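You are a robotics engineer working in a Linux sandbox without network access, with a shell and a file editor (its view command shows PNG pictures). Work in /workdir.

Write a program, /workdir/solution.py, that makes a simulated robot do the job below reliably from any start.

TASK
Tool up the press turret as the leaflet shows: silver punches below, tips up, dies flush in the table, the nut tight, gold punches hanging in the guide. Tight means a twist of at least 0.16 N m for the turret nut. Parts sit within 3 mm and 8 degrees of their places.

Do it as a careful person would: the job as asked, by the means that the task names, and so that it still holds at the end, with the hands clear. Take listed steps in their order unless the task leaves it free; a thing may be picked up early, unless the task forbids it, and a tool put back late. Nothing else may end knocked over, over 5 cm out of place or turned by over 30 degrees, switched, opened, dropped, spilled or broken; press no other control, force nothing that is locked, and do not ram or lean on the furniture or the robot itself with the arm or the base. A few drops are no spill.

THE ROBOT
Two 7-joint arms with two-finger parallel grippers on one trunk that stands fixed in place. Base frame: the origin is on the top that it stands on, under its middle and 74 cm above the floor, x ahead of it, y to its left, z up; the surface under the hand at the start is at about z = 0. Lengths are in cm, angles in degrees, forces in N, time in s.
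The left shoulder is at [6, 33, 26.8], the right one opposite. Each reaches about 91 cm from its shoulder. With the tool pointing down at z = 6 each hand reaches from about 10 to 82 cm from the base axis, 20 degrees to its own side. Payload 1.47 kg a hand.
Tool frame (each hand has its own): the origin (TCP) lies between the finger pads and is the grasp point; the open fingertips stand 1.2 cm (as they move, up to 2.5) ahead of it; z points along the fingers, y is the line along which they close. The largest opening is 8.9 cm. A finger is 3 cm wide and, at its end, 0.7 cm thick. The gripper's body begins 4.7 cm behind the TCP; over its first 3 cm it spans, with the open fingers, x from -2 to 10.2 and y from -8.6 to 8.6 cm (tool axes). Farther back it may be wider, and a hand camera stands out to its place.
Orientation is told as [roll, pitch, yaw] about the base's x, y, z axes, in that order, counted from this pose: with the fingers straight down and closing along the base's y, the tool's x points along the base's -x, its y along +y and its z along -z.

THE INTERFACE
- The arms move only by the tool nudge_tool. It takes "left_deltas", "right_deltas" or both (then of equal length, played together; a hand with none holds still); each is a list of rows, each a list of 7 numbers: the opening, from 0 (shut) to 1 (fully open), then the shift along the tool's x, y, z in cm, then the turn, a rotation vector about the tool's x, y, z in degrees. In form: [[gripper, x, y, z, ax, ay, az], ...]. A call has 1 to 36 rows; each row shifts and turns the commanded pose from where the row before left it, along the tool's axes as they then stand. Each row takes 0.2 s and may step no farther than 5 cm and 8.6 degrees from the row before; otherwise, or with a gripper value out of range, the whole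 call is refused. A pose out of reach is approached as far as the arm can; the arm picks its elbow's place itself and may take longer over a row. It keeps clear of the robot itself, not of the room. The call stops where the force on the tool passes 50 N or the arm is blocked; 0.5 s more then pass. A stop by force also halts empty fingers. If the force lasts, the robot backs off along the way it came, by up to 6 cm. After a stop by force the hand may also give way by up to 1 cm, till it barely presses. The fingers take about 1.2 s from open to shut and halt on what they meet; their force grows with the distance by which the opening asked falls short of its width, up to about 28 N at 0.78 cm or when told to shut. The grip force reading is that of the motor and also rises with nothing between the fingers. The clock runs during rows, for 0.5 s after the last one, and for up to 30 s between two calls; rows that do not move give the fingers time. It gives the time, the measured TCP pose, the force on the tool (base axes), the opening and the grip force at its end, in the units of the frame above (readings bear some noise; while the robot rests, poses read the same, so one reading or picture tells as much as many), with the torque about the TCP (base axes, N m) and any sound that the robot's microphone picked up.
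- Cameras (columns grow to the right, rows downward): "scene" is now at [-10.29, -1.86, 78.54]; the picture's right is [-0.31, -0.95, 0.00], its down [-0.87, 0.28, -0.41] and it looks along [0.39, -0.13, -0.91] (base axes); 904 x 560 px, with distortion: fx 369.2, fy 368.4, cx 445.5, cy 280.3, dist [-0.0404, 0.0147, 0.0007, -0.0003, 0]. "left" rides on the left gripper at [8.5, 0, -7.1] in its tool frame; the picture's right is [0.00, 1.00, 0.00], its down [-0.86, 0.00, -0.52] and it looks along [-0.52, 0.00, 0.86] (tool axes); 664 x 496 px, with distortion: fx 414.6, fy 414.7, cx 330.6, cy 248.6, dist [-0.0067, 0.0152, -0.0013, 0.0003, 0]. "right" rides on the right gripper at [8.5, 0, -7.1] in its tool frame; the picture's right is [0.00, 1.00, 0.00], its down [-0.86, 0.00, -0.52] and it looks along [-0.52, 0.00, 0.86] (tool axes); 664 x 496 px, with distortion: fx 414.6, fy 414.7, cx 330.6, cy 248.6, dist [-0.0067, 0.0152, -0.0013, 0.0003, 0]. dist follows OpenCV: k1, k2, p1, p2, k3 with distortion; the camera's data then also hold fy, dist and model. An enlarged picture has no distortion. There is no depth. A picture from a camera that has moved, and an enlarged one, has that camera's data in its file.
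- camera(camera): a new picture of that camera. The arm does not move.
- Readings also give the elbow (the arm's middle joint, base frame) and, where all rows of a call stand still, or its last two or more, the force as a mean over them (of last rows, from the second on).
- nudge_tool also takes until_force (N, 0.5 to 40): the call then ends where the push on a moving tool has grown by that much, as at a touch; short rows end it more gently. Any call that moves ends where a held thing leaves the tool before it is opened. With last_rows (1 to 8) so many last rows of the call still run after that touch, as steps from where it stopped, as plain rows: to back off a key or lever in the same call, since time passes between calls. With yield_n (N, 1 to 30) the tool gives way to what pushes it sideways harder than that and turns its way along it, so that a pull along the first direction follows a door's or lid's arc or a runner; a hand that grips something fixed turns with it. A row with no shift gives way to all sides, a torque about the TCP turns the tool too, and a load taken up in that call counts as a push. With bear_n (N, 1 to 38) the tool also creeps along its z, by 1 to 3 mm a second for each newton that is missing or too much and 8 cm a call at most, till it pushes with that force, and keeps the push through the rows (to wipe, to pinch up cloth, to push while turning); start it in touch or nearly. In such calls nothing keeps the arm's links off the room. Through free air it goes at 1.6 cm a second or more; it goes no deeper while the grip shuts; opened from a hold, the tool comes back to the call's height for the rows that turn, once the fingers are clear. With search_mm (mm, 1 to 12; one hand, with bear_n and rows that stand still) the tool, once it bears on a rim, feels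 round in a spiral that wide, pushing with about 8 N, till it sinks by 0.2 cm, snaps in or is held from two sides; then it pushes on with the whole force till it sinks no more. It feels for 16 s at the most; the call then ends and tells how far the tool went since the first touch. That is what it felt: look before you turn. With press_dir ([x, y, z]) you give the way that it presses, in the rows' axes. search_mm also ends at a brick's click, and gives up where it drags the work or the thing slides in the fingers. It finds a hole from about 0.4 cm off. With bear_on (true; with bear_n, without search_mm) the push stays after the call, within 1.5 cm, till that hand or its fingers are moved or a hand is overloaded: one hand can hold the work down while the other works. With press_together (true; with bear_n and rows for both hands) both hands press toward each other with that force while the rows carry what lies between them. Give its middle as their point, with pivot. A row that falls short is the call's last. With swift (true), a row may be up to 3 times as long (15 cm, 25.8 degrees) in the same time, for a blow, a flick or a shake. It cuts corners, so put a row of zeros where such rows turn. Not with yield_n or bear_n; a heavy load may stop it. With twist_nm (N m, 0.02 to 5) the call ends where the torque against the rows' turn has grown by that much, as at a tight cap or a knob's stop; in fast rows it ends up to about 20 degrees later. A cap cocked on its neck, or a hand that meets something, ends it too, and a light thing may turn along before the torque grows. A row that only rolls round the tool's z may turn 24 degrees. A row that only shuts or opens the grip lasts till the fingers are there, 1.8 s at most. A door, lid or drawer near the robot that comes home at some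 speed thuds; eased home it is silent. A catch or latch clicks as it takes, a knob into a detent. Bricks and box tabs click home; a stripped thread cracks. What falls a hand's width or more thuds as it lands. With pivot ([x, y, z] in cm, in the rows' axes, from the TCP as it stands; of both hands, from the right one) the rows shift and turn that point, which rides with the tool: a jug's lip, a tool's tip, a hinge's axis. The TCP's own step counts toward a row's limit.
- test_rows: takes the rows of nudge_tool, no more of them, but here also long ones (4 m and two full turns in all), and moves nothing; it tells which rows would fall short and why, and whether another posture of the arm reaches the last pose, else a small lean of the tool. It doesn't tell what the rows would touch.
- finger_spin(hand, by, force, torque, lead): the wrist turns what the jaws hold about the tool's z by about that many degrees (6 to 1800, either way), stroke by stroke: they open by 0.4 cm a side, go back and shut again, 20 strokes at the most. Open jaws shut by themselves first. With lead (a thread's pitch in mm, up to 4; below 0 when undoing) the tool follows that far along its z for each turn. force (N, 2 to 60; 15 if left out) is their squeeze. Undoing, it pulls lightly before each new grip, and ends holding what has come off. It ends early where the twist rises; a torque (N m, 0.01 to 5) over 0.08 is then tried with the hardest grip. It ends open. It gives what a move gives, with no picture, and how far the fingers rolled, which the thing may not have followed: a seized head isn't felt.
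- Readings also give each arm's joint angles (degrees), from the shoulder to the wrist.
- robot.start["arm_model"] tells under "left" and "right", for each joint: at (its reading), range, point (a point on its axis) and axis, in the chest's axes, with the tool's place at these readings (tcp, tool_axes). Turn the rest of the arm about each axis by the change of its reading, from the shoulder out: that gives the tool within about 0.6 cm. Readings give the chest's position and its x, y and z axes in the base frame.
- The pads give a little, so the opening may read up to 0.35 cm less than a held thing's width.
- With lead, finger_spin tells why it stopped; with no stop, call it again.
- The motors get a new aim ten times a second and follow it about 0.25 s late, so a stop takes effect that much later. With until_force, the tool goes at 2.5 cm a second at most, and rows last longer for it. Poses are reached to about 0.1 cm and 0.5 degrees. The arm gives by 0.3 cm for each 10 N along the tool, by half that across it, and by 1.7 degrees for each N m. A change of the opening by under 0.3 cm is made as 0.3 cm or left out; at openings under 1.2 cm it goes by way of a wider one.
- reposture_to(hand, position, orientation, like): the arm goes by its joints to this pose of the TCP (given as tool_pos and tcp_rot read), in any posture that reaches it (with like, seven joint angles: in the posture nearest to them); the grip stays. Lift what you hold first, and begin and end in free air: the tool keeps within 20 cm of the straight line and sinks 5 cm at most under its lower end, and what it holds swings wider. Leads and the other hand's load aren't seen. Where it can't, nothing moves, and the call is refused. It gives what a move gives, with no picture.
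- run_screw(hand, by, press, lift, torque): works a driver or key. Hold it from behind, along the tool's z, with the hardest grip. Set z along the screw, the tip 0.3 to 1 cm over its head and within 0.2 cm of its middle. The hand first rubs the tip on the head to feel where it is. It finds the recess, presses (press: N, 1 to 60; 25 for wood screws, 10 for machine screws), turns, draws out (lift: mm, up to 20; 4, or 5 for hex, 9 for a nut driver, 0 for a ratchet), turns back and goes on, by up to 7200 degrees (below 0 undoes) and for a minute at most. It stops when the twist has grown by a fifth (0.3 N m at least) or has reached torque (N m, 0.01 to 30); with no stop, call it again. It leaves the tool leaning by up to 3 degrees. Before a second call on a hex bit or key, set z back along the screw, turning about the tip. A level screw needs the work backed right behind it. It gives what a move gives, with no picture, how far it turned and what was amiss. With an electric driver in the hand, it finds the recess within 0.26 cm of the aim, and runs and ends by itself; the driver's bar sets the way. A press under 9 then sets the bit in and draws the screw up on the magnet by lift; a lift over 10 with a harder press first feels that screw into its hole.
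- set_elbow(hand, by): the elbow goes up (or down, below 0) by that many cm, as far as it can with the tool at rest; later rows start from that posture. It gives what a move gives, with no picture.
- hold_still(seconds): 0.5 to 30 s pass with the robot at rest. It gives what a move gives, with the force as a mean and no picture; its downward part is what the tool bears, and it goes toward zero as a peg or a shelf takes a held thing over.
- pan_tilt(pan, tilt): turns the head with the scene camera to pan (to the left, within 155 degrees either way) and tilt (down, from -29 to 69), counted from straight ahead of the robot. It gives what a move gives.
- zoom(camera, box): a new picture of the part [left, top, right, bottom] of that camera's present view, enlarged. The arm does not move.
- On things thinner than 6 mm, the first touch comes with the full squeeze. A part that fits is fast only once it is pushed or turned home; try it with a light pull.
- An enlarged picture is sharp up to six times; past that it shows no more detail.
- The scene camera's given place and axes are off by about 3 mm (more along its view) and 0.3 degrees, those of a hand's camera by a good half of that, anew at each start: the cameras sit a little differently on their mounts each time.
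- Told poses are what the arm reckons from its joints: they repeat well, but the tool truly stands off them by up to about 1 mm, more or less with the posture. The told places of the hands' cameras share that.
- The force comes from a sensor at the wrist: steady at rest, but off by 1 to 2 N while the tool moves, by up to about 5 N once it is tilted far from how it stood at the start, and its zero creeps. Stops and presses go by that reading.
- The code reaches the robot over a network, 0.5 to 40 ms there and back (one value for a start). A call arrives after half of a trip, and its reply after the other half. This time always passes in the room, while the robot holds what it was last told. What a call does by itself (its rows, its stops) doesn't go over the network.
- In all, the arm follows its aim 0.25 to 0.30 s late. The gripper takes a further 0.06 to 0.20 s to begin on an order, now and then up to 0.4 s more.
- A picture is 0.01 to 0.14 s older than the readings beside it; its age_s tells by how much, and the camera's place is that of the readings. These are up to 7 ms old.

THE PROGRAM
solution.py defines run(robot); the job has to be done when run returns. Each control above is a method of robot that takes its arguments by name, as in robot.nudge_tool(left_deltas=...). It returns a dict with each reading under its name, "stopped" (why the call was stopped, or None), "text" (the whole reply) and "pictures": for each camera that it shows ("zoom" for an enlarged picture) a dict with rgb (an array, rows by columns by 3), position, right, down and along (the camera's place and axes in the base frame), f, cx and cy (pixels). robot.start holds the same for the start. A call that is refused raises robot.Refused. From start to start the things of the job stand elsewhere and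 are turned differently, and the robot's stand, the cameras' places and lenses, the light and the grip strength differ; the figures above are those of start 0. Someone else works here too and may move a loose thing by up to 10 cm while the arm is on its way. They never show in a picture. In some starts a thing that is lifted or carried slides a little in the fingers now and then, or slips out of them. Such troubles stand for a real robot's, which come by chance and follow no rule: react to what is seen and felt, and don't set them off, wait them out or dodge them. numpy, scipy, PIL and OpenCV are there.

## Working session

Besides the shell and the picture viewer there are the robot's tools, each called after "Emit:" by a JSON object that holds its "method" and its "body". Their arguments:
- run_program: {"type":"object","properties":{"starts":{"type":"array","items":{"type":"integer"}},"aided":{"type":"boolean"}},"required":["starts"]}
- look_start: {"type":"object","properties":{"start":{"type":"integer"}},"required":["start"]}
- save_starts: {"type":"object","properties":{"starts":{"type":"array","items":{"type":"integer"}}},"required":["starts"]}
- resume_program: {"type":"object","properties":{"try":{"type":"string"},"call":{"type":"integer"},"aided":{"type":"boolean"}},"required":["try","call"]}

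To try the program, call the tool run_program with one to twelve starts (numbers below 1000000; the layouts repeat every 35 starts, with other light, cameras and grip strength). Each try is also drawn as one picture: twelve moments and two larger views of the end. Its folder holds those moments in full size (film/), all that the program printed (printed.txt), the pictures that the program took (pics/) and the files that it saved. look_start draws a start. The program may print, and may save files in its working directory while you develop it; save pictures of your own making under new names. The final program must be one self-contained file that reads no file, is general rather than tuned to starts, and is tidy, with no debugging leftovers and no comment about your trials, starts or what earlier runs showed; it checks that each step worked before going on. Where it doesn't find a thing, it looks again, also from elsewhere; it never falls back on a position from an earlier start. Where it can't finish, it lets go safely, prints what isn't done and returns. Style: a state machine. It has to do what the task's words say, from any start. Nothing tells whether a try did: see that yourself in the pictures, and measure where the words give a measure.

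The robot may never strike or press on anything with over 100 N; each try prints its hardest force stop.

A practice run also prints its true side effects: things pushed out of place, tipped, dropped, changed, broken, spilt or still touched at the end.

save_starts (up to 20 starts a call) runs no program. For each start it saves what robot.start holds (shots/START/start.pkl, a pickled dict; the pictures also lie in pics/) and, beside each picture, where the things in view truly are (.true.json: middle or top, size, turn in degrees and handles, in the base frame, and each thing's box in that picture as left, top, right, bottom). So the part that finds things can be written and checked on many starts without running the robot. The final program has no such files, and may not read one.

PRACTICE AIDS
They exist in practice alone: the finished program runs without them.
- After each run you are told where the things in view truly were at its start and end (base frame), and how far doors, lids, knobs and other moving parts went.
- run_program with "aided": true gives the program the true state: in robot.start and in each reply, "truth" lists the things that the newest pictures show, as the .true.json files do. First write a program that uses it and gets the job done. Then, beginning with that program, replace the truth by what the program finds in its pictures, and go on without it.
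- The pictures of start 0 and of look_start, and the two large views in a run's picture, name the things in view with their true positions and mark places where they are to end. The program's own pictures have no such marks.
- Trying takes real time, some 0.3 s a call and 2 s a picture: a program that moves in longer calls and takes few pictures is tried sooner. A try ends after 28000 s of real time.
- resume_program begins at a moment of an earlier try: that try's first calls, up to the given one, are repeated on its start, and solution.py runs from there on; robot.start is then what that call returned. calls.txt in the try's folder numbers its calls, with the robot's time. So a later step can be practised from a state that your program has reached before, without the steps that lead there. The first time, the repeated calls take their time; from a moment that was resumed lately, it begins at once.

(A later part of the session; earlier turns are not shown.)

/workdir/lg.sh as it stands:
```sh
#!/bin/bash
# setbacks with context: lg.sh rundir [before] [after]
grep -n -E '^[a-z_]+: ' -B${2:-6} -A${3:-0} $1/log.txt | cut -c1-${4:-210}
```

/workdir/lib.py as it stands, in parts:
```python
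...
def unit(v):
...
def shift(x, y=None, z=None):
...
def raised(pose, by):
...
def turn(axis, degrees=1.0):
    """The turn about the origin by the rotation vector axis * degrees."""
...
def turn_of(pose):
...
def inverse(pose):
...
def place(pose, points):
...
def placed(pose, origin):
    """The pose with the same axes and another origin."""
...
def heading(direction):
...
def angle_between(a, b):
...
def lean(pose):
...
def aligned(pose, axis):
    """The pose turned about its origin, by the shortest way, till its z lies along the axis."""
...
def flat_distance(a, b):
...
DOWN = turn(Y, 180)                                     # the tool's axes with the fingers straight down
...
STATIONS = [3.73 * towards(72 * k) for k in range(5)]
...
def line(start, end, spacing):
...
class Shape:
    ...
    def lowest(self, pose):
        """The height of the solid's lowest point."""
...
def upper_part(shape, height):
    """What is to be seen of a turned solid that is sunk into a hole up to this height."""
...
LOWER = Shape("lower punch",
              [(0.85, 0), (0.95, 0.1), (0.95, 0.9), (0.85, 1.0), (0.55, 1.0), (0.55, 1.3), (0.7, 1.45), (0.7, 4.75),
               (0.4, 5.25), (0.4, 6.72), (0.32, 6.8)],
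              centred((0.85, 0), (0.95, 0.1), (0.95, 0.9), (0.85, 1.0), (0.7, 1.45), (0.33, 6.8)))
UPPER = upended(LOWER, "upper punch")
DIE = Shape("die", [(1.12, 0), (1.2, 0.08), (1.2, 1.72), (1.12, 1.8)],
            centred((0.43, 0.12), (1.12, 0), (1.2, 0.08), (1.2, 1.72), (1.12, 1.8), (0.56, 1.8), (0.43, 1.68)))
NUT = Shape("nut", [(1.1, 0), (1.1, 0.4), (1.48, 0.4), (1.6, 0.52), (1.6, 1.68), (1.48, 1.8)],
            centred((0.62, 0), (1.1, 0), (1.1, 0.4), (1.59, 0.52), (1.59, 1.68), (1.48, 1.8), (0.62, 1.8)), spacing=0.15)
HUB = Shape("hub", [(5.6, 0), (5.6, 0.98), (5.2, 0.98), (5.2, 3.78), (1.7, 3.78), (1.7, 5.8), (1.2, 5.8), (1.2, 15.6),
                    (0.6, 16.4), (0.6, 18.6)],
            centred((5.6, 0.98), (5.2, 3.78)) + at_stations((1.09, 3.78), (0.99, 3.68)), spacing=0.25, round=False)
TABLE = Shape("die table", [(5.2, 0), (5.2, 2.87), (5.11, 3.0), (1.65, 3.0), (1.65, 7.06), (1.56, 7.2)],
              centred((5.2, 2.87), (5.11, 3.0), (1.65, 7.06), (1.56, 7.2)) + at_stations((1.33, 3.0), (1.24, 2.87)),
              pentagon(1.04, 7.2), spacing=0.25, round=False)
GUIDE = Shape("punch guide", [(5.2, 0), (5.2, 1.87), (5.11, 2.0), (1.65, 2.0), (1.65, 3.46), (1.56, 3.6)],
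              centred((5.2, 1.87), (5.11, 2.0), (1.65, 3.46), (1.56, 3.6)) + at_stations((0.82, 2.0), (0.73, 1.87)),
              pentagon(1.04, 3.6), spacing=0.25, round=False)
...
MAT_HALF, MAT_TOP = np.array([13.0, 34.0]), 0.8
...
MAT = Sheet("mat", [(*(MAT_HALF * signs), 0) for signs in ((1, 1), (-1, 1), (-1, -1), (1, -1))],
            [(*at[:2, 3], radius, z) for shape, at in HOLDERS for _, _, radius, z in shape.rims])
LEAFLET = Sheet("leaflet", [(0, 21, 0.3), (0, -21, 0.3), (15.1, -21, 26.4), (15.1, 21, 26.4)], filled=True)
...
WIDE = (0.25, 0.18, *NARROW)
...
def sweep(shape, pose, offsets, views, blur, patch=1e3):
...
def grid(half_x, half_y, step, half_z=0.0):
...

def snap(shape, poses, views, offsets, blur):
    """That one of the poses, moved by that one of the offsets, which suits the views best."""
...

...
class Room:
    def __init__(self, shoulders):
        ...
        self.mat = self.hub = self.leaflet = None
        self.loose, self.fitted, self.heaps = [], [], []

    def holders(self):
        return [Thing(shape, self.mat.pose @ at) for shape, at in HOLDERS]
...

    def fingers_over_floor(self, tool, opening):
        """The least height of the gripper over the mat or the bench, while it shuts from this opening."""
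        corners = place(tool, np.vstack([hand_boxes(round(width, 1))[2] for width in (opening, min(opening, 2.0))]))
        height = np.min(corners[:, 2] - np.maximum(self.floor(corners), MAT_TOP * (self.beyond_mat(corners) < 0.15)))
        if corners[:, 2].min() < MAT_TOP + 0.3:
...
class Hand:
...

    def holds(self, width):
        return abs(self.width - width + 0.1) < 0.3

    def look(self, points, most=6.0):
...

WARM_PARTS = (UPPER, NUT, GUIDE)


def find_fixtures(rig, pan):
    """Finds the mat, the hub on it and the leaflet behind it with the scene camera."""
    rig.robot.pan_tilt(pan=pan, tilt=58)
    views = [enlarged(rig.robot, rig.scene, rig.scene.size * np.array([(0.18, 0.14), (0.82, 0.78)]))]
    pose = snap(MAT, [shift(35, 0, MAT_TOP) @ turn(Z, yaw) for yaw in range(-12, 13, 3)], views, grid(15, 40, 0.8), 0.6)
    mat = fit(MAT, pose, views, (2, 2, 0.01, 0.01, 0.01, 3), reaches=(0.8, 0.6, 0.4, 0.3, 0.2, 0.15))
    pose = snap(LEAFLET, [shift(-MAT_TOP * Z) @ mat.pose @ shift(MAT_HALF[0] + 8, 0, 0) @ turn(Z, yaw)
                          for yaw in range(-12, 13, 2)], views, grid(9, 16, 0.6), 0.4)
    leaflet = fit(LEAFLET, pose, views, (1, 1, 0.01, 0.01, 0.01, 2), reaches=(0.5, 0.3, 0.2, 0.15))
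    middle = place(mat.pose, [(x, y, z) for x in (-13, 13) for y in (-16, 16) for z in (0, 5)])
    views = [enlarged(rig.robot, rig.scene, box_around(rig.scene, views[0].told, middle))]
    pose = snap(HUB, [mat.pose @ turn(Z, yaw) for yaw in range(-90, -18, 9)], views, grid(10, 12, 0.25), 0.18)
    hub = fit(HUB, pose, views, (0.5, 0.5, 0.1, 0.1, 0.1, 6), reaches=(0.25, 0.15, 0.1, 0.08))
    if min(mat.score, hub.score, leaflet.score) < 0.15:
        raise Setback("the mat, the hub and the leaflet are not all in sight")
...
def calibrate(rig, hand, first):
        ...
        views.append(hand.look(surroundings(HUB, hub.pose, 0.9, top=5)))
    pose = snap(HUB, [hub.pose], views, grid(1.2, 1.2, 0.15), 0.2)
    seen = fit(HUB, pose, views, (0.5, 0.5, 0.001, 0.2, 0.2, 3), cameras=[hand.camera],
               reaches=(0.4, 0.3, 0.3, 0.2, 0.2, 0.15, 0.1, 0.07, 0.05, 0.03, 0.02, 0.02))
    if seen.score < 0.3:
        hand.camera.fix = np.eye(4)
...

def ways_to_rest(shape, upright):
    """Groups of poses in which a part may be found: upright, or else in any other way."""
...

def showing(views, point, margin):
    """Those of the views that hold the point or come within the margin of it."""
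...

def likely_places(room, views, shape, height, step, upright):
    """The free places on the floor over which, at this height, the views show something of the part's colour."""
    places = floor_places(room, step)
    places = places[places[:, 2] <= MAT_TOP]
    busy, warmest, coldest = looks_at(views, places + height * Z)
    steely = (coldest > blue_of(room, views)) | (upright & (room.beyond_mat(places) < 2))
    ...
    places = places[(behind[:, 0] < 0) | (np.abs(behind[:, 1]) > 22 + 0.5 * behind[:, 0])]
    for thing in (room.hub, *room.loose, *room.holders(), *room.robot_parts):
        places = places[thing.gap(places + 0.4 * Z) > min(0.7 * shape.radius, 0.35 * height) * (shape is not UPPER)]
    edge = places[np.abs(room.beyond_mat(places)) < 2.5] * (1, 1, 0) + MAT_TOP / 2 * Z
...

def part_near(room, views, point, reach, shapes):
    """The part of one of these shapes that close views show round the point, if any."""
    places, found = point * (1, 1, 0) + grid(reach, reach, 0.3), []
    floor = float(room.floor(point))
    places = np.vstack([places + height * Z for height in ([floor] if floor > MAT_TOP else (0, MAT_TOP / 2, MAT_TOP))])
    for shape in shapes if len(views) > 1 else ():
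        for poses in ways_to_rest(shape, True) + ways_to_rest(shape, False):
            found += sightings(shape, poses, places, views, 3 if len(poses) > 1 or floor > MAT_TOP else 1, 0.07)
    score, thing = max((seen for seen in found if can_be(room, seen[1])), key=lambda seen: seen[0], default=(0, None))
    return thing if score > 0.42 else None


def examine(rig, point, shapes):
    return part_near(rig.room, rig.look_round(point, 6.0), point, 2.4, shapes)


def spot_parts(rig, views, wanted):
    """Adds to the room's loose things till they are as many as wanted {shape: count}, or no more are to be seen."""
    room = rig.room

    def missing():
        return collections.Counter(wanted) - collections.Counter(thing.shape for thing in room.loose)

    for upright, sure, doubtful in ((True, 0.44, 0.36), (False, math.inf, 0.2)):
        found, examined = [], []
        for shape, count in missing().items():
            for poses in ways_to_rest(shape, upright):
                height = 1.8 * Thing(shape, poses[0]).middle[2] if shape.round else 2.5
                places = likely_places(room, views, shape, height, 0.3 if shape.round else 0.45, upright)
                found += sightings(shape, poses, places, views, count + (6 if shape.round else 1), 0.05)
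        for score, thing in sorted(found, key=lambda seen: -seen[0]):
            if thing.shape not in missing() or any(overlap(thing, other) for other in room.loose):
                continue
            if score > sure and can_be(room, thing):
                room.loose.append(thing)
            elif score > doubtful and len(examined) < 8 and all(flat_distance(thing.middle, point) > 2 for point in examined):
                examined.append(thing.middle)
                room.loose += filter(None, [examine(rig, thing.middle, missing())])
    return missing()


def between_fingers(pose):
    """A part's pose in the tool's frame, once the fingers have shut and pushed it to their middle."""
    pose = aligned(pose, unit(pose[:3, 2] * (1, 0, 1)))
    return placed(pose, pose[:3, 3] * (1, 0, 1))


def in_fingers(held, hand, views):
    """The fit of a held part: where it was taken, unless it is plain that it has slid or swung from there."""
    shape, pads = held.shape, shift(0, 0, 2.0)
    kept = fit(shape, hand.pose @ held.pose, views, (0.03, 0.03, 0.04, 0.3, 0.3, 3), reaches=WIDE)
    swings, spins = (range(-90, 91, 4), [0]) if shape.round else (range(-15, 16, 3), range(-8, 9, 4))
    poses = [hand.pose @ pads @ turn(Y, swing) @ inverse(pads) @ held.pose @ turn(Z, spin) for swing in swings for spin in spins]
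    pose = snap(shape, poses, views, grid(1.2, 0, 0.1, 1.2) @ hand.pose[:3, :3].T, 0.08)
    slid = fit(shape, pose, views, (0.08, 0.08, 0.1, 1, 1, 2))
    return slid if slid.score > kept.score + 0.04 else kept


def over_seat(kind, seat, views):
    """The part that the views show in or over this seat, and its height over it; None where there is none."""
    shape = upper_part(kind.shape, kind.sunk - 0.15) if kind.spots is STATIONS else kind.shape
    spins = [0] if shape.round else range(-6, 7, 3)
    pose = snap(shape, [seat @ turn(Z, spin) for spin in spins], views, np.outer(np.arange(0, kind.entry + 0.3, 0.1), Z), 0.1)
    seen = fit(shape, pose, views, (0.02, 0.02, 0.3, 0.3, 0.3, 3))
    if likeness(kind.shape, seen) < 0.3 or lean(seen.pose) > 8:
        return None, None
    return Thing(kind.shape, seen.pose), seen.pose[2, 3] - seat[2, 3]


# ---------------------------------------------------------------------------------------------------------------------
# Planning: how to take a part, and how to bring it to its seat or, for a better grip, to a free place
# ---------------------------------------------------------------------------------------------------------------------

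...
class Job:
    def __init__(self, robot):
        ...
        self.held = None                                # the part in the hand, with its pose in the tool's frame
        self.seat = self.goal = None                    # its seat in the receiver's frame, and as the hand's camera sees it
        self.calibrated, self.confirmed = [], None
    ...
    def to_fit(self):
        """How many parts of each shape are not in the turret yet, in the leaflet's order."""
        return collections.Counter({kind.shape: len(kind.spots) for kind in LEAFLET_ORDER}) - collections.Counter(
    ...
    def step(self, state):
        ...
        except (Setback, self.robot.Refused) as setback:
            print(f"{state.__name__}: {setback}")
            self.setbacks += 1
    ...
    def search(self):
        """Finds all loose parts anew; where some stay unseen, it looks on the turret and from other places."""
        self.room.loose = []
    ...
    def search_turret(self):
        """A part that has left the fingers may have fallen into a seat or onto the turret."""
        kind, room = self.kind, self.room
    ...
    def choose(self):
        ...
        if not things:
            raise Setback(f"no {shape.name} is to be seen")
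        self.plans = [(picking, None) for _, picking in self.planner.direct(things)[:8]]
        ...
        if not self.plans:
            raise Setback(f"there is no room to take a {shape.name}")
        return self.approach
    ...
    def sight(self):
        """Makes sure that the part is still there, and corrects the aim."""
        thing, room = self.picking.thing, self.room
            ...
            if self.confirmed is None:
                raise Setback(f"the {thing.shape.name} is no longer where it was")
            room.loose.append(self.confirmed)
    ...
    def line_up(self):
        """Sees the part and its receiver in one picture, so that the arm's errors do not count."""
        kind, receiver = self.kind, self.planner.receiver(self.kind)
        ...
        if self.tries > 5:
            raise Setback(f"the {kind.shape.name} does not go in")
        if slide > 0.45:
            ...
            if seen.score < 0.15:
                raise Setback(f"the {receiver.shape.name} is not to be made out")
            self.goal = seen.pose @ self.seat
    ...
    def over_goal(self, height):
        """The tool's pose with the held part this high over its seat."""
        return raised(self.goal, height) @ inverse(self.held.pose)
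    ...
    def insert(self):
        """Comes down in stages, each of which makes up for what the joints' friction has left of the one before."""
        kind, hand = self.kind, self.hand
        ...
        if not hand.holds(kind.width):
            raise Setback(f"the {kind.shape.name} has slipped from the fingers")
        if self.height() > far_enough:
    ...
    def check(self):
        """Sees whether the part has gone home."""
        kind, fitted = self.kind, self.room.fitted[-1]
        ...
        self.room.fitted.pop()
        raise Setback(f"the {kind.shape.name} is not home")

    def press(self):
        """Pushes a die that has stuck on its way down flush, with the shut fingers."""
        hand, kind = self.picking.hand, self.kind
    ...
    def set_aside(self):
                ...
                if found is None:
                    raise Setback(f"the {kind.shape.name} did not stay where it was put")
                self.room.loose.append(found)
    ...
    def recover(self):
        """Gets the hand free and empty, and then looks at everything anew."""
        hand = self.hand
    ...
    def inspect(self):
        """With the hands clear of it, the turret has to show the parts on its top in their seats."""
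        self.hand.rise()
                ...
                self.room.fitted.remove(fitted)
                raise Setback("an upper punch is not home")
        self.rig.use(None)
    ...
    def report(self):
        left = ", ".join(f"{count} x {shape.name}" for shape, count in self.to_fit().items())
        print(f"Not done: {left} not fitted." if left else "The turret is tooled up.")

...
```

```bash
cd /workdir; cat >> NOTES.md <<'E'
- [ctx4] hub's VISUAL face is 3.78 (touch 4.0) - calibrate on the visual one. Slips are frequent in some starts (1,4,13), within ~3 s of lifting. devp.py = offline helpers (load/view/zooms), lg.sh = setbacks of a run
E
python3 - <<'E'
import re
def sub(f,a,b,n=1):
    s=open(f).read(); assert s.count(a)>=1,(f,a); assert n!=1 or s.count(a)==1,(f,a,s.count(a)); open(f,'w').write(s.replace(a,b))
# ---- vision
f='src/p3_vision.py'; s=open(f).read(); a=s.index('def snap(')
open(f,'w').write(s[:a]+'''def best_fit(shape, poses, offsets, blur, views, slack, starts=1, **options):
    """The best of some fits that start from the likeliest of these poses, moved by one of the offsets."""
    scores = np.array([sweep(shape, pose, offsets, views, blur) for pose in poses])
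    marks = np.array([place(pose, [shape.radius * X, shape.length * Z]) for pose in poses])[:, None] + offsets[:, None]
    fits = []
    while len(fits) < starts and scores.max() > -1:
        which, where = np.unravel_index(scores.argmax(), scores.shape)
        scores[np.linalg.norm(marks - marks[which, where], axis=-1).max(axis=-1) < 0.28] = -1
        fits.append(fit(shape, shift(offsets[where]) @ poses[which], views, slack, **options))
    return max(fits, key=lambda seen: seen.score)


''')
# ---- room
f='src/p5_room.py'
sub(f,'''        self.loose, self.fitted, self.heaps = [], [], []
''','''        self.loose, self.fitted, self.heaps = [], [], []
        self.vacant = []                                # places where a close look has shown no part
''')
sub(f,'''    def fingers_over_floor(self, tool, opening):
        """The least height of the gripper over the mat or the bench, while it shuts from this opening."""
        corners = place(tool, np.vstack([hand_boxes(round(width, 1))[2] for width in (opening, min(opening, 2.0))]))
''','''    def fingers_over_floor(self, tool, width):
        """The least height of the gripper over the floor, while it shuts on a thing of this width."""
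        opening = width + 1.2
        corners = place(tool, np.vstack([hand_boxes(round(gap, 1))[2] for gap in (opening, width)]))
''')
# ---- hand
f='src/p6_hand.py'
sub(f,'''    def holds(self, width):
        return abs(self.width - width + 0.1) < 0.3
''','''    def holds(self, width, least=None):
        """Whether the fingers have halted on a thing of this width, or of a lesser one down to `least`."""
        return max(self.opening + 0.35, (least or width) - 0.4) < self.width < width + 0.2
''')
# ---- find
f='src/p8_find.py'
sub(f,'''    pose = snap(MAT, [shift(35, 0, MAT_TOP) @ turn(Z, yaw) for yaw in range(-12, 13, 3)], views, grid(15, 40, 0.8), 0.6)
    mat = fit(MAT, pose, views, (2, 2, 0.01, 0.01, 0.01, 3), reaches=(0.8, 0.6, 0.4, 0.3, 0.2, 0.15))
    pose = snap(LEAFLET, [shift(-MAT_TOP * Z) @ mat.pose @ shift(MAT_HALF[0] + 8, 0, 0) @ turn(Z, yaw)
                          for yaw in range(-12, 13, 2)], views, grid(9, 16, 0.6), 0.4)
    leaflet = fit(LEAFLET, pose, views, (1, 1, 0.01, 0.01, 0.01, 2), reaches=(0.5, 0.3, 0.2, 0.15))
''','''    poses = [shift(35, 0, MAT_TOP) @ turn(Z, yaw) for yaw in range(-12, 13, 3)]
    mat = best_fit(MAT, poses, grid(15, 40, 0.8), 0.6, views, (2, 2, 0.01, 0.01, 0.01, 3), reaches=(0.8, 0.6, 0.4, 0.3, 0.2, 0.15))
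    poses = [mat.pose @ shift(MAT_HALF[0] + 8, 0, -MAT_TOP) @ turn(Z, yaw) for yaw in range(-12, 13, 2)]
    leaflet = best_fit(LEAFLET, poses, grid(9, 16, 0.6), 0.4, views, (1, 1, 0.01, 0.01, 0.01, 2), reaches=(0.5, 0.3, 0.2, 0.15))
''')
sub(f,'''    pose = snap(HUB, [mat.pose @ turn(Z, yaw) for yaw in range(-90, -18, 9)], views, grid(10, 12, 0.25), 0.18)
    hub = fit(HUB, pose, views, (0.5, 0.5, 0.1, 0.1, 0.1, 6), reaches=(0.25, 0.15, 0.1, 0.08))
''','''    poses = [mat.pose @ turn(Z, yaw) for yaw in range(-90, -18, 9)]
    hub = best_fit(HUB, poses, grid(10, 12, 0.25), 0.18, views, (0.5, 0.5, 0.1, 0.1, 0.1, 6), reaches=(0.25, 0.15, 0.1, 0.08))
''')
sub(f,'''    pose = snap(HUB, [hub.pose], views, grid(1.2, 1.2, 0.15), 0.2)
    seen = fit(HUB, pose, views, (0.5, 0.5, 0.001, 0.2, 0.2, 3), cameras=[hand.camera],
               reaches=(0.4, 0.3, 0.3, 0.2, 0.2, 0.15, 0.1, 0.07, 0.05, 0.03, 0.02, 0.02))
''','''    seen = best_fit(HUB, [hub.pose], grid(1.2, 1.2, 0.15), 0.2, views, (0.5, 0.5, 0.001, 0.2, 0.2, 3), cameras=[hand.camera],
                    reaches=(0.4, 0.3, 0.3, 0.2, 0.2, 0.15, 0.1, 0.07, 0.05, 0.03, 0.02, 0.02))
''')
s=open(f).read()
a=s.index('def ways_to_rest'); b=s.index('def showing')
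s=s[:a]+'''def ways_to_rest(shape, manner):
    """Groups of poses in which a part may be found: one group for each tilt."""
    groups = []
    for tilt in TILTS[shape][manner]:
        step = 360 if tilt in (0, 180) else 90 if not shape.round else 10 if shape.length > 4 else 20 if 60 < tilt < 120 else 45
        groups.append([resting(shape, tilt, yaw) @ turn(Z, spin)
                       for yaw in range(0, 360, step) for spin in ([0] if shape.round else range(0, 72, 12))])
    return groups


'''+s[b:]
s=s.replace('''WARM_PARTS = (UPPER, NUT, GUIDE)
''','''WARM_PARTS = (UPPER, NUT, GUIDE)
UPRIGHT, FALLEN, PROPPED = range(3)
TILTS = {LOWER: ([0], [92, 180], [25, 50, 72, 110, 135]), UPPER: ([0], [88, 180], [25, 45, 70, 108, 130]),
         DIE: ([0], [28, 90], [14, 48, 68]), NUT: ([0], [25, 90, 155, 180], [12, 48, 68, 112, 132, 168]),
         TABLE: ([0], [9], [18, 28]), GUIDE: ([0], [9], [18, 28])}
''')
a=s.index('def part_near'); b=s.index('def between_fingers')
s=s[:a]+'''def part_near(room, views, point, reach, shapes):
    """The part of one of these shapes that close views show round the point, if any."""
    places, found = point * (1, 1, 0) + grid(reach, reach, 0.3), [(0, None)]
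    floor = float(room.floor(point))
    places = np.vstack([places + height * Z for height in ([floor] if floor > MAT_TOP else (0, MAT_TOP / 2, MAT_TOP, 2 * MAT_TOP))])
    for manners in ([UPRIGHT, FALLEN], [PROPPED]) if len(views) > 1 else ():
        for shape, manner in itertools.product(shapes, manners):
            for poses in ways_to_rest(shape, manner):
                count = 3 if manner == FALLEN or floor > MAT_TOP else 2
                found += [seen for seen in sightings(shape, poses, places, views, count, 0.07) if can_be(room, seen[1])]
        if max(score for score, _ in found) > 0.55:
            break
    score, thing = max(found, key=lambda seen: seen[0])
    return thing if score > 0.42 else None


def examine(rig, point, shapes):
    thing = part_near(rig.room, rig.look_round(point, 6.0), point, 2.4, shapes)
    if thing is None:
        rig.room.vacant.append(point)
    return thing


def spot_parts(rig, views, wanted):
    """Adds to the room's loose things till they are as many as wanted {shape: count}, or no more are to be seen."""
    room, examined = rig.room, []

    def missing():
        return collections.Counter(wanted) - collections.Counter(thing.shape for thing in room.loose)

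    def among(points, thing):
        return any(flat_distance(thing.middle, point) < 2 for point in points)

    for manner, sure, doubtful in ((UPRIGHT, 0.44, 0.36), (FALLEN, math.inf, 0.2), (PROPPED, math.inf, 0.25)):
        found, patience = [], len(examined) + 6
        for shape, count in missing().items():
            for poses in ways_to_rest(shape, manner):
                height = 1.8 * Thing(shape, poses[0]).middle[2] if shape.round else 2.5
                places = likely_places(room, views, shape, height, 0.3 if shape.round else 0.45, manner)
                found += sightings(shape, poses, places, views, count + (6 if shape.round and manner != PROPPED else 1), 0.05)
        for score, thing in sorted(found, key=lambda seen: -seen[0]):
            if thing.shape not in missing() or any(overlap(thing, other) for other in room.loose):
                continue
            if score > sure and can_be(room, thing) and not among(room.vacant, thing):
                room.loose.append(thing)
            elif score > doubtful and len(examined) < patience and not among(examined, thing):
                part = examine(rig, thing.middle, missing())
                (room.loose if part else examined).append(part or thing.middle)
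    return missing()


'''+s[b:]
s=s.replace('def likely_places(room, views, shape, height, step, upright):','def likely_places(room, views, shape, height, step, manner):')
s=s.replace('''    places = floor_places(room, step)
    places = places[places[:, 2] <= MAT_TOP]
''','''    places, upright = floor_places(room, step), manner == UPRIGHT
    places = places[places[:, 2] <= MAT_TOP]
''')
s=s.replace('''    for thing in (room.hub, *room.loose, *room.holders(), *room.robot_parts):
''','''    for thing in (room.hub, *room.loose, *room.robot_parts, *(room.holders() if manner != PROPPED else ())):
''')
a=s.index('def between_fingers')
s=s[:a]+'''def between_fingers(pose):
    """A part's pose in the tool's frame, once the fingers have shut on its sides and pushed it to their middle."""
    pose = aligned(pose, unit(pose[:3, 2] * (1, 0, 1)))
    return placed(pose, pose[:3, 3] * (1, 0, 1))


def in_fingers(held, hand, views, slide=1.2):
    """The fit of a held part: where it was taken, unless it is plain that it has slid or swung from there."""
    shape, pads = held.shape, shift(0, 0, 2.0)
    kept = fit(shape, hand.pose @ held.pose, views, (0.04, 0.04, 0.05, 0.3, 0.3, 3), reaches=WIDE)
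    if kept.score > 0.68:
        return kept
    swings, spins = (range(-90, 91, 4), [0]) if shape.round else (range(-15, 16, 5), range(-36, 36, 6))
    poses = [hand.pose @ pads @ turn(Y, swing) @ inverse(pads) @ held.pose @ turn(Z, spin) for swing in swings for spin in spins]
    offsets = (grid(slide, 0, 0.1, slide) if shape.round else grid(0.6, 0, 0.15, slide)) @ hand.pose[:3, :3].T
    slid = best_fit(shape, poses, offsets, 0.08, views, (0.12, 0.12, 0.12, 1, 3, 3), starts=6, reaches=WIDE)
    return slid if slid.score > kept.score + 0.06 else kept


def over_seat(kind, seat, views):
    """The part that the views show in or over this seat, and its height over it; None where there is none."""
    shape = upper_part(kind.shape, kind.sunk - 0.15) if kind.spots is STATIONS else kind.shape
    poses = [seat @ turn(Z, spin) for spin in ([0] if shape.round else range(-6, 7, 3))]
    offsets = np.outer(np.arange(0, kind.entry + 0.3, 0.1), Z)
    seen = best_fit(shape, poses, offsets, 0.1, views, (0.03, 0.03, 0.3, 0.3, 0.3, 3), starts=4)
    if likeness(kind.shape, seen) < 0.3 or lean(seen.pose) > 8:
        return None, None
    return Thing(kind.shape, seen.pose), seen.pose[2, 3] - seat[2, 3]


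'''
open(f,'w').write(s)
E
cat > src/p9_plan.py <<'E'
# ---------------------------------------------------------------------------------------------------------------------
# Planning: how to take a part, and how to bring it to its seat or, for a better grip, to a free place
# ---------------------------------------------------------------------------------------------------------------------

@dataclass(eq=False)
class Kind:
    """Where the parts of one shape belong, and how they are held.  Heights count from a part's foot."""
    shape: Shape
    spots: list                                         # its places in the receiver's frame, seen from above
    receiver: Shape
    seat: float                                         # the height of its foot over the receiver's
    entry: float                                        # how far over its seat it meets the receiver
    width: float                                        # between the fingers
    band: tuple                                         # the stretch that has this width
    sunk: float                                         # up to here the receiver is in the fingers' way
    holds: list                                         # the grips that suit the seat, the best first: see `grips`
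    rights_itself: float = 0                            # from this lean it settles on its foot
    most_drop: float = 1.4                              # up to this far over its seat the receiver guides it

    def drop(self, grip):
        """How far over its seat the part has to be let go from this grip (the tool's pose in its frame)."""
        tips = place(grip, [(x, 0, fingertip(self.width)) for x in (-1.5, 1.5)])
        return max(0.0, self.sunk + 0.12 - tips[:, 2].min())

    def rests(self):
        """The tilts with which it may be put down: those that leave it standing, and then the one of lying."""
        standing = sorted({0, self.rights_itself / 2, self.rights_itself})
        return [standing, [{LOWER: 94, UPPER: 86}.get(self.shape, 90)]] if self.shape.round else [standing]


MIDDLE = [np.zeros(3)]
LEAFLET_ORDER = [
    Kind(LOWER, STATIONS, HUB, 1.6, 2.4, 1.4, (1.45, 4.75), 2.4,
         [(-25, 2.7, 0), (-32, 2.7, 0), (-18, 2.9, -0.45), (12, 3.5, 0.45), (-40, 2.7, 0), (-40, 1.6, 0), (-32, 1.6, 0)]),
    Kind(TABLE, MIDDLE, HUB, 5.8, 12.8, 3.3, (3.0, 7.06), 5.8, [(0, 5.6, 0), (-9, 5.4, 0), (9, 5.4, 0)], 12),
    Kind(DIE, STATIONS, TABLE, 1.2, 1.8, 2.4, (0.08, 1.72), 1.8,
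         [(-6, 0.85, 0), (6, 0.85, 0), (0, 0.95, -0.45), (0, 0.95, 0.45), (-15, 0.8, 0), (15, 0.8, 0)], 25),
    Kind(GUIDE, MIDDLE, HUB, 13.0, 5.6, 3.3, (2.0, 3.46), 2.0, [(0, 2.25, 0), (-9, 2.25, 0), (9, 2.25, 0)], 12),
    Kind(NUT, MIDDLE, HUB, 16.6, 2.0, 3.2, (0.52, 1.68), 0.0, [(0, 0.55, 0)], 20),
    Kind(UPPER, STATIONS, GUIDE, -3.8, 5.8, 1.9, (5.9, 6.7), 5.8,
         [(0, 5.65, 0), (-15, 5.4, 0), (15, 5.4, 0), (-30, 4.8, 0), (30, 4.8, 0), (-40, 4.8, 0), (40, 4.8, 0), (-50, 4.4, 0),
          (50, 4.4, 0)], most_drop=2.3)]
KINDS = {kind.shape: kind for kind in LEAFLET_ORDER}
SPINS = [turn(Z, 7.5 * k) for k in range(48)]
MOST_TILT = 62                                          # of the hand
HOVER = 1.6                                             # a part is lined up this far over its receiver
RELEASE_GAP = 0.8                                       # by how much the fingers open to let go


@functools.lru_cache(maxsize=None)
def grips(width, band, slant, depth, offset=0):
    """Poses of the tool, in a part's frame, that take it by its sides along the band; the best first.

    The tool stands at this slant to the part, its fingers reach down to this height, and their tips' middle lies about
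    this far off the part's axis.
    """
    tip, sine, options = fingertip(width), abs(math.sin(math.radians(slant))), []
    axis = np.outer(np.arange(band[0] + 0.025, band[1], 0.05), Z)
    grip = raised(DOWN @ turn(Y, slant) @ shift(0, 0, -tip), depth + 1.5 * sine)
    for sideways in np.arange(-2.4, 2.5, 0.15):
        x, _, z = place(inverse(shift(sideways, 0, 0) @ grip), axis).T
        touch = (np.abs(x) < 1.3) & (z < tip - 0.2 * sine) & (z > tip - 3)
        if 0.05 * touch.sum() > 0.55:
            firmness = min(0.05 * touch.sum(), 2.0) - 0.2 * abs(x[touch].mean()) - 0.8 * abs(sideways - offset)
            options.append((-firmness, shift(sideways, 0, 0) @ grip))
    return [grip for _, grip in easiest(options)]


def end_grips(shape, way, sideways):
    """Poses of the tool, in a part's frame, that take it by its two ends; the deepest first."""
    return [shift(shape.length / 2 * Z) @ turn(X, 90 * way) @ shift(sideways, 0, beyond - fingertip(shape.length))
            for beyond in (0.5, 0.35, 0.2)]


def by_the_ends(grip):
    return abs(grip[2, 1]) > 0.7


def levelled(thing):
    """The thing's pose, turned about its own axis till its y is level."""
    return placed(turn(Z, heading(thing.pose[:3, 2])) @ turn(Y, lean(thing.pose)), thing.pose[:3, 3])


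def levelling(grip):
    """The turns about its own axis that let a tilted part be held from above, with a level line of closing."""
    if by_the_ends(grip):
        return [turn(Z, -heading(grip[:3, 2]))]
    return [turn(Z, degrees - heading(grip[:3, 1])) for degrees in (90, -90)]


def way_in(tool):
    """The direction from which the fingers come round a part: from above, but square to the line of their closing."""
    return unit(Z - tool[2, 1] * tool[:3, 1])


@dataclass
class Picking:
    thing: Thing
    hand: Hand
    tool: np.ndarray
    grip: np.ndarray                                    # the tool's pose in the part's frame
    opening: float
    width: float                                        # of the part between the fingers, at the most
    least: float                                        # and at the least

    def hover(self):
        """The tool's pose with the fingers over the thing."""
        rise = place(self.thing.pose, self.thing.shape.skin)[:, 2].max() + 1.5 - place(self.tool, hand_boxes(2.0)[2])[:, 2].min()
        return shift(max(6.0, rise) * way_in(self.tool)) @ self.tool


class Planner:
    def __init__(self, rig):
        self.rig, self.room = rig, rig.room

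    def with_postures(self, options, hands, obstacles, most):
        """Adds a hand and its effort to the options (effort, tool pose, ...), till each hand has enough of them."""
        found = []
        for hand in hands:
            reached = ((effort + self.rig.effort(hand, tool, obstacles), hand, tool, *rest) for effort, tool, *rest in easiest(options))
            found += itertools.islice((option for option in reached if option[0] < 25), most)
        return easiest(found)

    def pickings(self, thing, choices, hands, width, least=None):
        """(effort, picking) for the ways to take the thing from any side, with the first of these grips that clears the floor."""
        obstacles, options = self.room.obstacles(without=[thing]).above(self.room.floor(thing.middle) + 0.1), []
        ends = [np.eye(4), shift(DIE.length * Z) @ turn(Y, 180)] if thing.shape is DIE else [np.eye(4)]
        for end, spin in itertools.product(ends, SPINS[::2] if choices else ()):
            pose = levelled(thing) @ end @ spin
            tool = pose @ choices[0]
            if angle_between(tool[:3, 2], -Z) > MOST_TILT or abs(tool[2, 1]) > 0.2:
                continue
            grip = next((grip for grip in choices if self.room.fingers_over_floor(pose @ grip, width) > 0.15), None)
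            if grip is not None:
                tool = pose @ grip
                effort, opening = min((crowding(obstacles.to_gripper(tool, width + gap)) + extra, width + gap)
                                      for gap, extra in ((2.0, 0), (1.1, 0.5), (0.7, 6)))
                options.append((effort + 3 * abs(tool[2, 1]), tool, grip if thing.shape.round else inverse(thing.pose) @ tool, opening))
        return [(effort + 0.5 * (hand is not self.rig.working), Picking(thing, hand, *rest, width, least or width))
                for effort, hand, *rest in self.with_postures(options, hands, obstacles, 5)]

    # ----- straight to the seat

    def receiver(self, kind):
        return next(thing for thing in (self.room.hub, *self.room.fitted) if thing.shape is kind.receiver)

    def free_spots(self, kind):
        """Those near the robot come first, as not every hand and grip gets there."""
        pose = self.receiver(kind).pose
        return [spot for spot in sorted(kind.spots, key=lambda spot: place(pose, spot)[0]) if not any(
            thing.shape is kind.shape and flat_distance(thing.middle, place(pose, spot)) < 1.5 for thing in self.room.fitted)]

    def seatings(self, kind, spot, grip, hand, reserve=0.0):
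        """(effort, hand, tool pose, seat in the receiver's frame) for the ways to seat a part that is held with this grip."""
        drop = kind.drop(grip)
        if drop > kind.most_drop - reserve or by_the_ends(grip):
            return []
        receiver, options = self.receiver(kind).pose, []
        obstacles = self.room.obstacles().above(receiver[2, 3] + kind.seat + kind.sunk + 0.1)
        for spin in SPINS if kind.shape.round else [turn(Z, 72 * k) for k in range(5)]:
            seat = shift(spot + kind.seat * Z) @ spin
            tool, hovering = receiver @ seat @ shift(drop * Z) @ grip, receiver @ seat @ shift((kind.entry + HOVER) * Z)
            effort = crowding(obstacles.to_gripper(tool, kind.width + RELEASE_GAP))
            if kind.spots is STATIONS:
                sight = line((hovering @ grip @ hand.mount)[:3, 3], Thing(kind.shape, hovering).middle, 0.5)[0]
                effort += 10 * max(0.0, 1.6 - self.room.hub.gap(sight).min())
            options.append((effort, tool, seat))
        return self.with_postures(options, [hand], obstacles, 6)

    def direct(self, things):
        """(effort, picking) for the ways to take one of these like things straight to a seat."""
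        kind, options = KINDS[things[0].shape], []
        for spot in self.free_spots(kind):
            known = {}

            def seating(hand, grip):
                key = hand, grip.tobytes()
                if key not in known:
                    known[key] = min((option[0] for option in self.seatings(kind, spot, grip, hand, 0.2)), default=math.inf)
                return known[key]

            for rank, hold in enumerate(kind.holds):
                if options and options[0][0] < 0.5 * rank + 2.5:
                    break
                choices = grips(kind.width, kind.band, *hold)
                hands = [hand for hand in self.rig.hands if not kind.shape.round or seating(hand, choices[0]) < math.inf]
                options = easiest(options + [(effort + 0.5 * rank + seating(picking.hand, picking.grip), picking)
                                             for thing in things if hands
                                             for effort, picking in self.pickings(thing, choices, hands, kind.width)])
            if options:
                break
        return options

    # ----- by way of a free place

    def free_places(self, without=()):
        """Places on the floor with room all round, the best first."""
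        places = floor_places(self.room, 3.0)
        beyond = self.room.beyond_mat(places)
        places = places[(beyond < -3.5) | ((beyond > 4) & (beyond < 9) & (np.abs(places[:, 0] - self.room.mat.pose[0, 3]) < 10))]
        points = self.room.obstacles(without).points[::3, :2]
        room = np.array([np.linalg.norm(points - spot[:2], axis=1).min() for spot in places])
        merit = np.minimum(room, 9) - 2 * (places[:, 2] < MAT_TOP) - 0.04 * np.abs(places[:, 1])
        return [places[k] for k in np.argsort(-merit) if room[k] > 3]

    def settings(self, kind, grip, hand, tilts, without=()):
        """Yields (tool pose, the part's pose) for ways to set a held part down, leaning by one of the tilts."""
        obstacles, width = self.room.obstacles(without), kind.shape.length if by_the_ends(grip) else kind.width
        for spot in self.free_places(without)[:14]:
            options = []
            for tilt, spin in itertools.product(tilts, SPINS[::4]):
                pose = shift(spot) @ spin @ resting(kind.shape, tilt, 0)
                pose = min((pose @ roll for roll in ([np.eye(4)] if tilt == 0 else levelling(grip))), key=lambda p: (p @ grip)[2, 2])
                tool = pose @ grip
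                fall = max(0.0, 0.08 - self.room.fingers_over_floor(tool, width))
                if angle_between(tool[:3, 2], -Z) <= MOST_TILT + 6 and fall < 0.5:
                    gap = min(obstacles.to_gripper(tool, width + 1.2), obstacles.to_part(kind.shape, pose) - 1)
                    options.append((crowding(gap - 0.5) + 0.02 * (tilt if tilt < 45 else 0) + 2 * fall, tool, pose))
            for effort, _, tool, pose in self.with_postures(options, [hand], obstacles, 12):
                if effort < 4:
                    yield tool, pose

    def stagings(self, kind, grip, hand, tilts, without=()):
        """Yields those settings from which the part can be taken on to its seat."""
        loose = self.room.loose
        for tool, pose in itertools.islice(self.settings(kind, grip, hand, tilts, without), 40):
            standing = lean(pose) < 45
            thing = Thing(kind.shape, placed(aligned(pose, Z), (*pose[:2, 3], self.room.floor(pose[:3, 3]))) if standing else pose)
            self.room.loose = [other for other in loose if other not in without]
            try:
                onward = self.direct([thing])
                good = onward and onward[0][0] < 12 or not standing and next(self.detours(thing, 1), None)
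            finally:
                self.room.loose = loose
            if good:
                yield tool, pose

    def upright_first(self, thing, choices, width, least=None):
        """The pickings for several choices of grips, the more upright the hand the better."""
        return easiest([(effort + angle_between(picking.tool[:3, 2], -Z) / 40, picking) for choice in choices
                        for effort, picking in self.pickings(thing, choice, self.rig.hands, width, least)[:2]])

    def firm_pickings(self, thing):
        """(effort, picking) for the ways to take the thing by its band, at any slant."""
        kind = KINDS[thing.shape]
        holds = itertools.product(range(-120, 121, 15), (kind.holds[0][1], kind.band[0] + 0.1))
        return self.upright_first(thing, [grips(kind.width, kind.band, *hold) for hold in holds], kind.width)

    def odd_pickings(self, thing):
        """(effort, picking) for the ways to take a fallen thing wherever there is room for the fingers."""
        shape = thing.shape
        if not shape.round or not 45 < lean(thing.pose) < 135:
            return []
        holds = itertools.product((-120, -105, -90, -75, -60, 60, 75, 90, 105, 120), np.arange(-1.6, shape.length - 1, 0.6))
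        sides = [grips(2 * shape.radius, (0.1, shape.length - 0.1), *hold) for hold in holds]
        ends = [end_grips(shape, way, sideways) for way in (1, -1) for sideways in np.linspace(-1.1, 1.1, 5)]
        return easiest(self.upright_first(thing, sides, 2 * shape.radius, 0.8) + self.upright_first(thing, ends, shape.length))

    def detours(self, thing, depth=2):
        """Yields (picking, tilts) for ways to put the thing down, leaning by one of the tilts, where it is better to take."""
        kind, options = KINDS[thing.shape], self.firm_pickings(thing)
        for tilts in kind.rests()[:depth]:
            for _, picking in options[:14]:
                if next(self.stagings(kind, picking.grip, picking.hand, tilts, [thing]), None):
                    yield picking, tilts

    def removals(self, thing):
        """Yields (picking, tilts) for ways to get the thing out of a tight place, as it stands or lies."""
        kind = KINDS[thing.shape]
        tilts = kind.rests()[0 if lean(thing.pose) < 45 else -1]
        for _, picking in easiest(self.firm_pickings(thing) + self.odd_pickings(thing))[:14]:
            if next(self.settings(kind, picking.grip, picking.hand, tilts, [thing]), None):
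                yield picking, tilts

    def plans(self, things):
        """Some (picking, tilts) that get one of these like things nearer to its seat; without tilts it goes right there."""
        def distance(other):
            return min(flat_distance(other.middle, thing.middle) for thing in things)

        neighbours = sorted((other for other in self.room.loose if other not in things and distance(other) < 10), key=distance)
        plans = [(picking, None) for _, picking in self.direct(things)[:8]]
        for find, among in ((self.detours, things), (self.removals, things), (self.removals, neighbours)):
            plans = plans or list(itertools.islice(itertools.chain.from_iterable(map(find, among)), 3))
        return plans


E
cat > src/pa_job.py <<'E'
# ---------------------------------------------------------------------------------------------------------------------
# The job, as a state machine: each state is a method that returns the next one
# ---------------------------------------------------------------------------------------------------------------------

MOST_SETBACKS = 36
SEATED = 0.3                                            # a part counts as seated up to this far over its seat
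THREAD_PITCH, THREAD_LENGTH = 1.75, 1.3                 # mm, cm
TIGHT = 0.26                                            # N m, with a reserve over the 0.16 that are asked for


class Job:
    def __init__(self, robot):
        self.robot, self.rig = robot, Rig(robot)
        self.room, self.planner = self.rig.room, Planner(self.rig)
        self.plans = []                                 # (picking, tilts to set the part down with, or None to seat it)
        self.picking = self.tilts = None
        self.held = None                                # the part in the hand, with its pose in the tool's frame
        self.seat = self.goal = None                    # its seat in the receiver's frame, and as the hand's camera sees it
        self.calibrated, self.confirmed = [], None
        self.nut_tight = False
        self.surveys = self.setbacks = self.tries = 0

    @property
    def hand(self):
        return self.rig.working

    @property
    def kind(self):
        return KINDS[self.picking.thing.shape]

    def to_fit(self):
        """How many parts of each shape are not in the turret yet, in the leaflet's order."""
        return collections.Counter({kind.shape: len(kind.spots) for kind in LEAFLET_ORDER}) - collections.Counter(
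            thing.shape for thing in self.room.fitted)

    def step(self, state):
        try:
            return state()
        except (Setback, self.robot.Refused) as setback:
            print(f"{state.__name__}: {setback}")
            self.setbacks += 1
            if state == self.give_up:
                return self.report
            return self.recover if self.setbacks <= MOST_SETBACKS else self.give_up

    # ----- getting to know the room

    def prepare(self):
        self.rig.unfold()
        find_fixtures(self.rig, (0, -15, 15)[int(self.setbacks) % 3])
        return self.calibrate

    def calibrate(self):
        for hand in self.rig.hands[::-1]:
            if hand not in self.calibrated:
                calibrate(self.rig, hand, not self.calibrated)
                self.calibrated.append(hand)
        return self.search

    def search(self):
        """Finds all loose parts anew; where some stay unseen, it looks on the turret and from other places."""
        self.room.loose = []
        for _ in range(2):
            self.surveys += 1
            missing = spot_parts(self.rig, survey(self.rig, self.surveys - 1), self.to_fit())
            if self.picking and self.kind.shape is next(iter(self.to_fit()), None) and self.kind.shape in missing:
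                self.search_turret()
            if len(self.room.loose) >= sum(self.to_fit().values()):
                break
        return self.choose

    def search_turret(self):
        """A part that has left the fingers may have fallen into a seat or onto the turret."""
        kind, room = self.kind, self.room
        point = placed(room.hub.pose, (*room.hub.pose[:2, 3], room.floor(room.hub.middle)))[:3, 3]
        views = self.rig.look_round(point + 2 * Z, 8.0, slope=24)
        for spot in self.planner.free_spots(kind):
            thing, height = over_seat(kind, self.planner.receiver(kind).pose @ shift(spot + kind.seat * Z), views)
            if thing:
                (room.fitted if height < SEATED and kind.shape is not NUT else room.loose).append(thing)
                return
        room.loose += filter(None, [part_near(room, views, point, 6.0, [kind.shape])])

    # ----- taking a part

    def choose(self):
        shape = next(iter(self.to_fit()), None)
        if shape is None:
            return self.inspect
        things = [thing for thing in self.room.loose if thing.shape is shape]
        if not things:
            raise Setback(f"no {shape.name} is to be seen")
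        if shape is NUT and flat_distance(things[0].middle, self.room.hub.middle) < 0.5:
            return self.regrip_nut
        self.plans = self.planner.plans(things)
        if not self.plans:
            for hand in self.rig.hands:
                hand.barred.clear()
            raise Setback(f"there is no room to take a {shape.name}")
        return self.approach

    def approach(self):
        for self.picking, self.tilts in self.plans:
            hand = self.picking.hand
            self.rig.use(hand)
            hand.opening = self.picking.opening
            with contextlib.suppress(NoWay):
                self.rig.travel(hand, self.picking.hover(), onward=[self.picking.tool])
                return self.sight
        self.setbacks += 0.25
        return self.choose if self.setbacks <= MOST_SETBACKS else self.give_up

    def sight(self):
        """Makes sure that the part is still there, and corrects the aim."""
        picking, thing, room = self.picking, self.picking.thing, self.room
        views = [self.hand.look(surroundings(thing.shape, thing.pose, 1.2))]
        prior, slack = thing.pose, (0.05, 0.05, 0.05, 1, 1, 2)
        height = room.height_over_floor(thing.shape, aligned(prior, Z))
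        if lean(prior) < 3 and abs(height) < 0.3:
            prior, slack = raised(aligned(prior, Z), -height), (0.1, 0.1, 0.01, 0.1, 0.1, 2)
        poses = [prior @ turn(Z, spin) for spin in ([0] if thing.shape.round else range(-36, 36, 6))]
        seen = best_fit(thing.shape, poses, grid(0.6, 0.6, 0.06), 0.06, views, slack, starts=2)
        if seen.score > 0.33 and np.linalg.norm(turn_of(inverse(prior) @ seen.pose)) < 9:
            picking.tool, thing.pose = seen.pose @ inverse(thing.pose) @ picking.tool, seen.pose
        elif thing is not self.confirmed:
            self.hand.rise()
            room.loose.remove(thing)
            self.confirmed = examine(self.rig, thing.middle, [thing.shape])
            if self.confirmed is None:
                raise Setback(f"the {thing.shape.name} is no longer where it was")
            room.loose.append(self.confirmed)
            return self.choose
        return self.take

    def take(self):
        picking, hand, name = self.picking, self.hand, self.kind.shape.name
        hand.move(shift(-0.6 * way_in(picking.tool)) @ picking.hover(), pace=1.0, rest=0)
        if hand.feel(picking.tool, 6, pace=0.5):
            hand.barred.append(picking.tool)
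            raise Setback(f"the fingers met something on their way to the {name}")
        hand.settle(picking.tool, 0.1)
        hand.grip(picking.width - 1.2 if picking.width > 4 else 0)
        if not hand.holds(picking.width, picking.least):
            hand.grip(picking.opening)
            hand.barred.append(picking.tool)
            raise Setback(f"the fingers missed the {name}")
        self.room.loose.remove(picking.thing)
        pose = inverse(hand.pose) @ picking.tool @ inverse(picking.grip)
        self.held, self.tries = Thing(self.kind.shape, pose if by_the_ends(picking.grip) else between_fingers(pose)), 0
        hand.move(raised(hand.pose, 1.5), pace=0.6, rest=0)
        return self.carry if self.tilts is None else self.set_aside

    # ----- seating it

    def carry(self):
        kind, hand, grip = self.kind, self.hand, inverse(self.held.pose)
        for spot in self.planner.free_spots(kind):
            for _, _, tool, self.seat in self.planner.seatings(kind, spot, grip, hand)[:3]:
                with contextlib.suppress(NoWay):
                    self.rig.travel(hand, raised(tool, kind.entry - kind.drop(grip) + HOVER), self.held, onward=[tool])
                    return self.line_up
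        return self.set_aside

    def line_up(self):
        """Sees the part and its receiver in one picture, so that the arm's errors do not count."""
        kind, hand, held, receiver = self.kind, self.hand, self.held, self.planner.receiver(self.kind)
        self.tries += 1
        if self.tries > 5:
            raise Setback(f"the {kind.shape.name} does not go in")
        if not hand.holds(kind.width):
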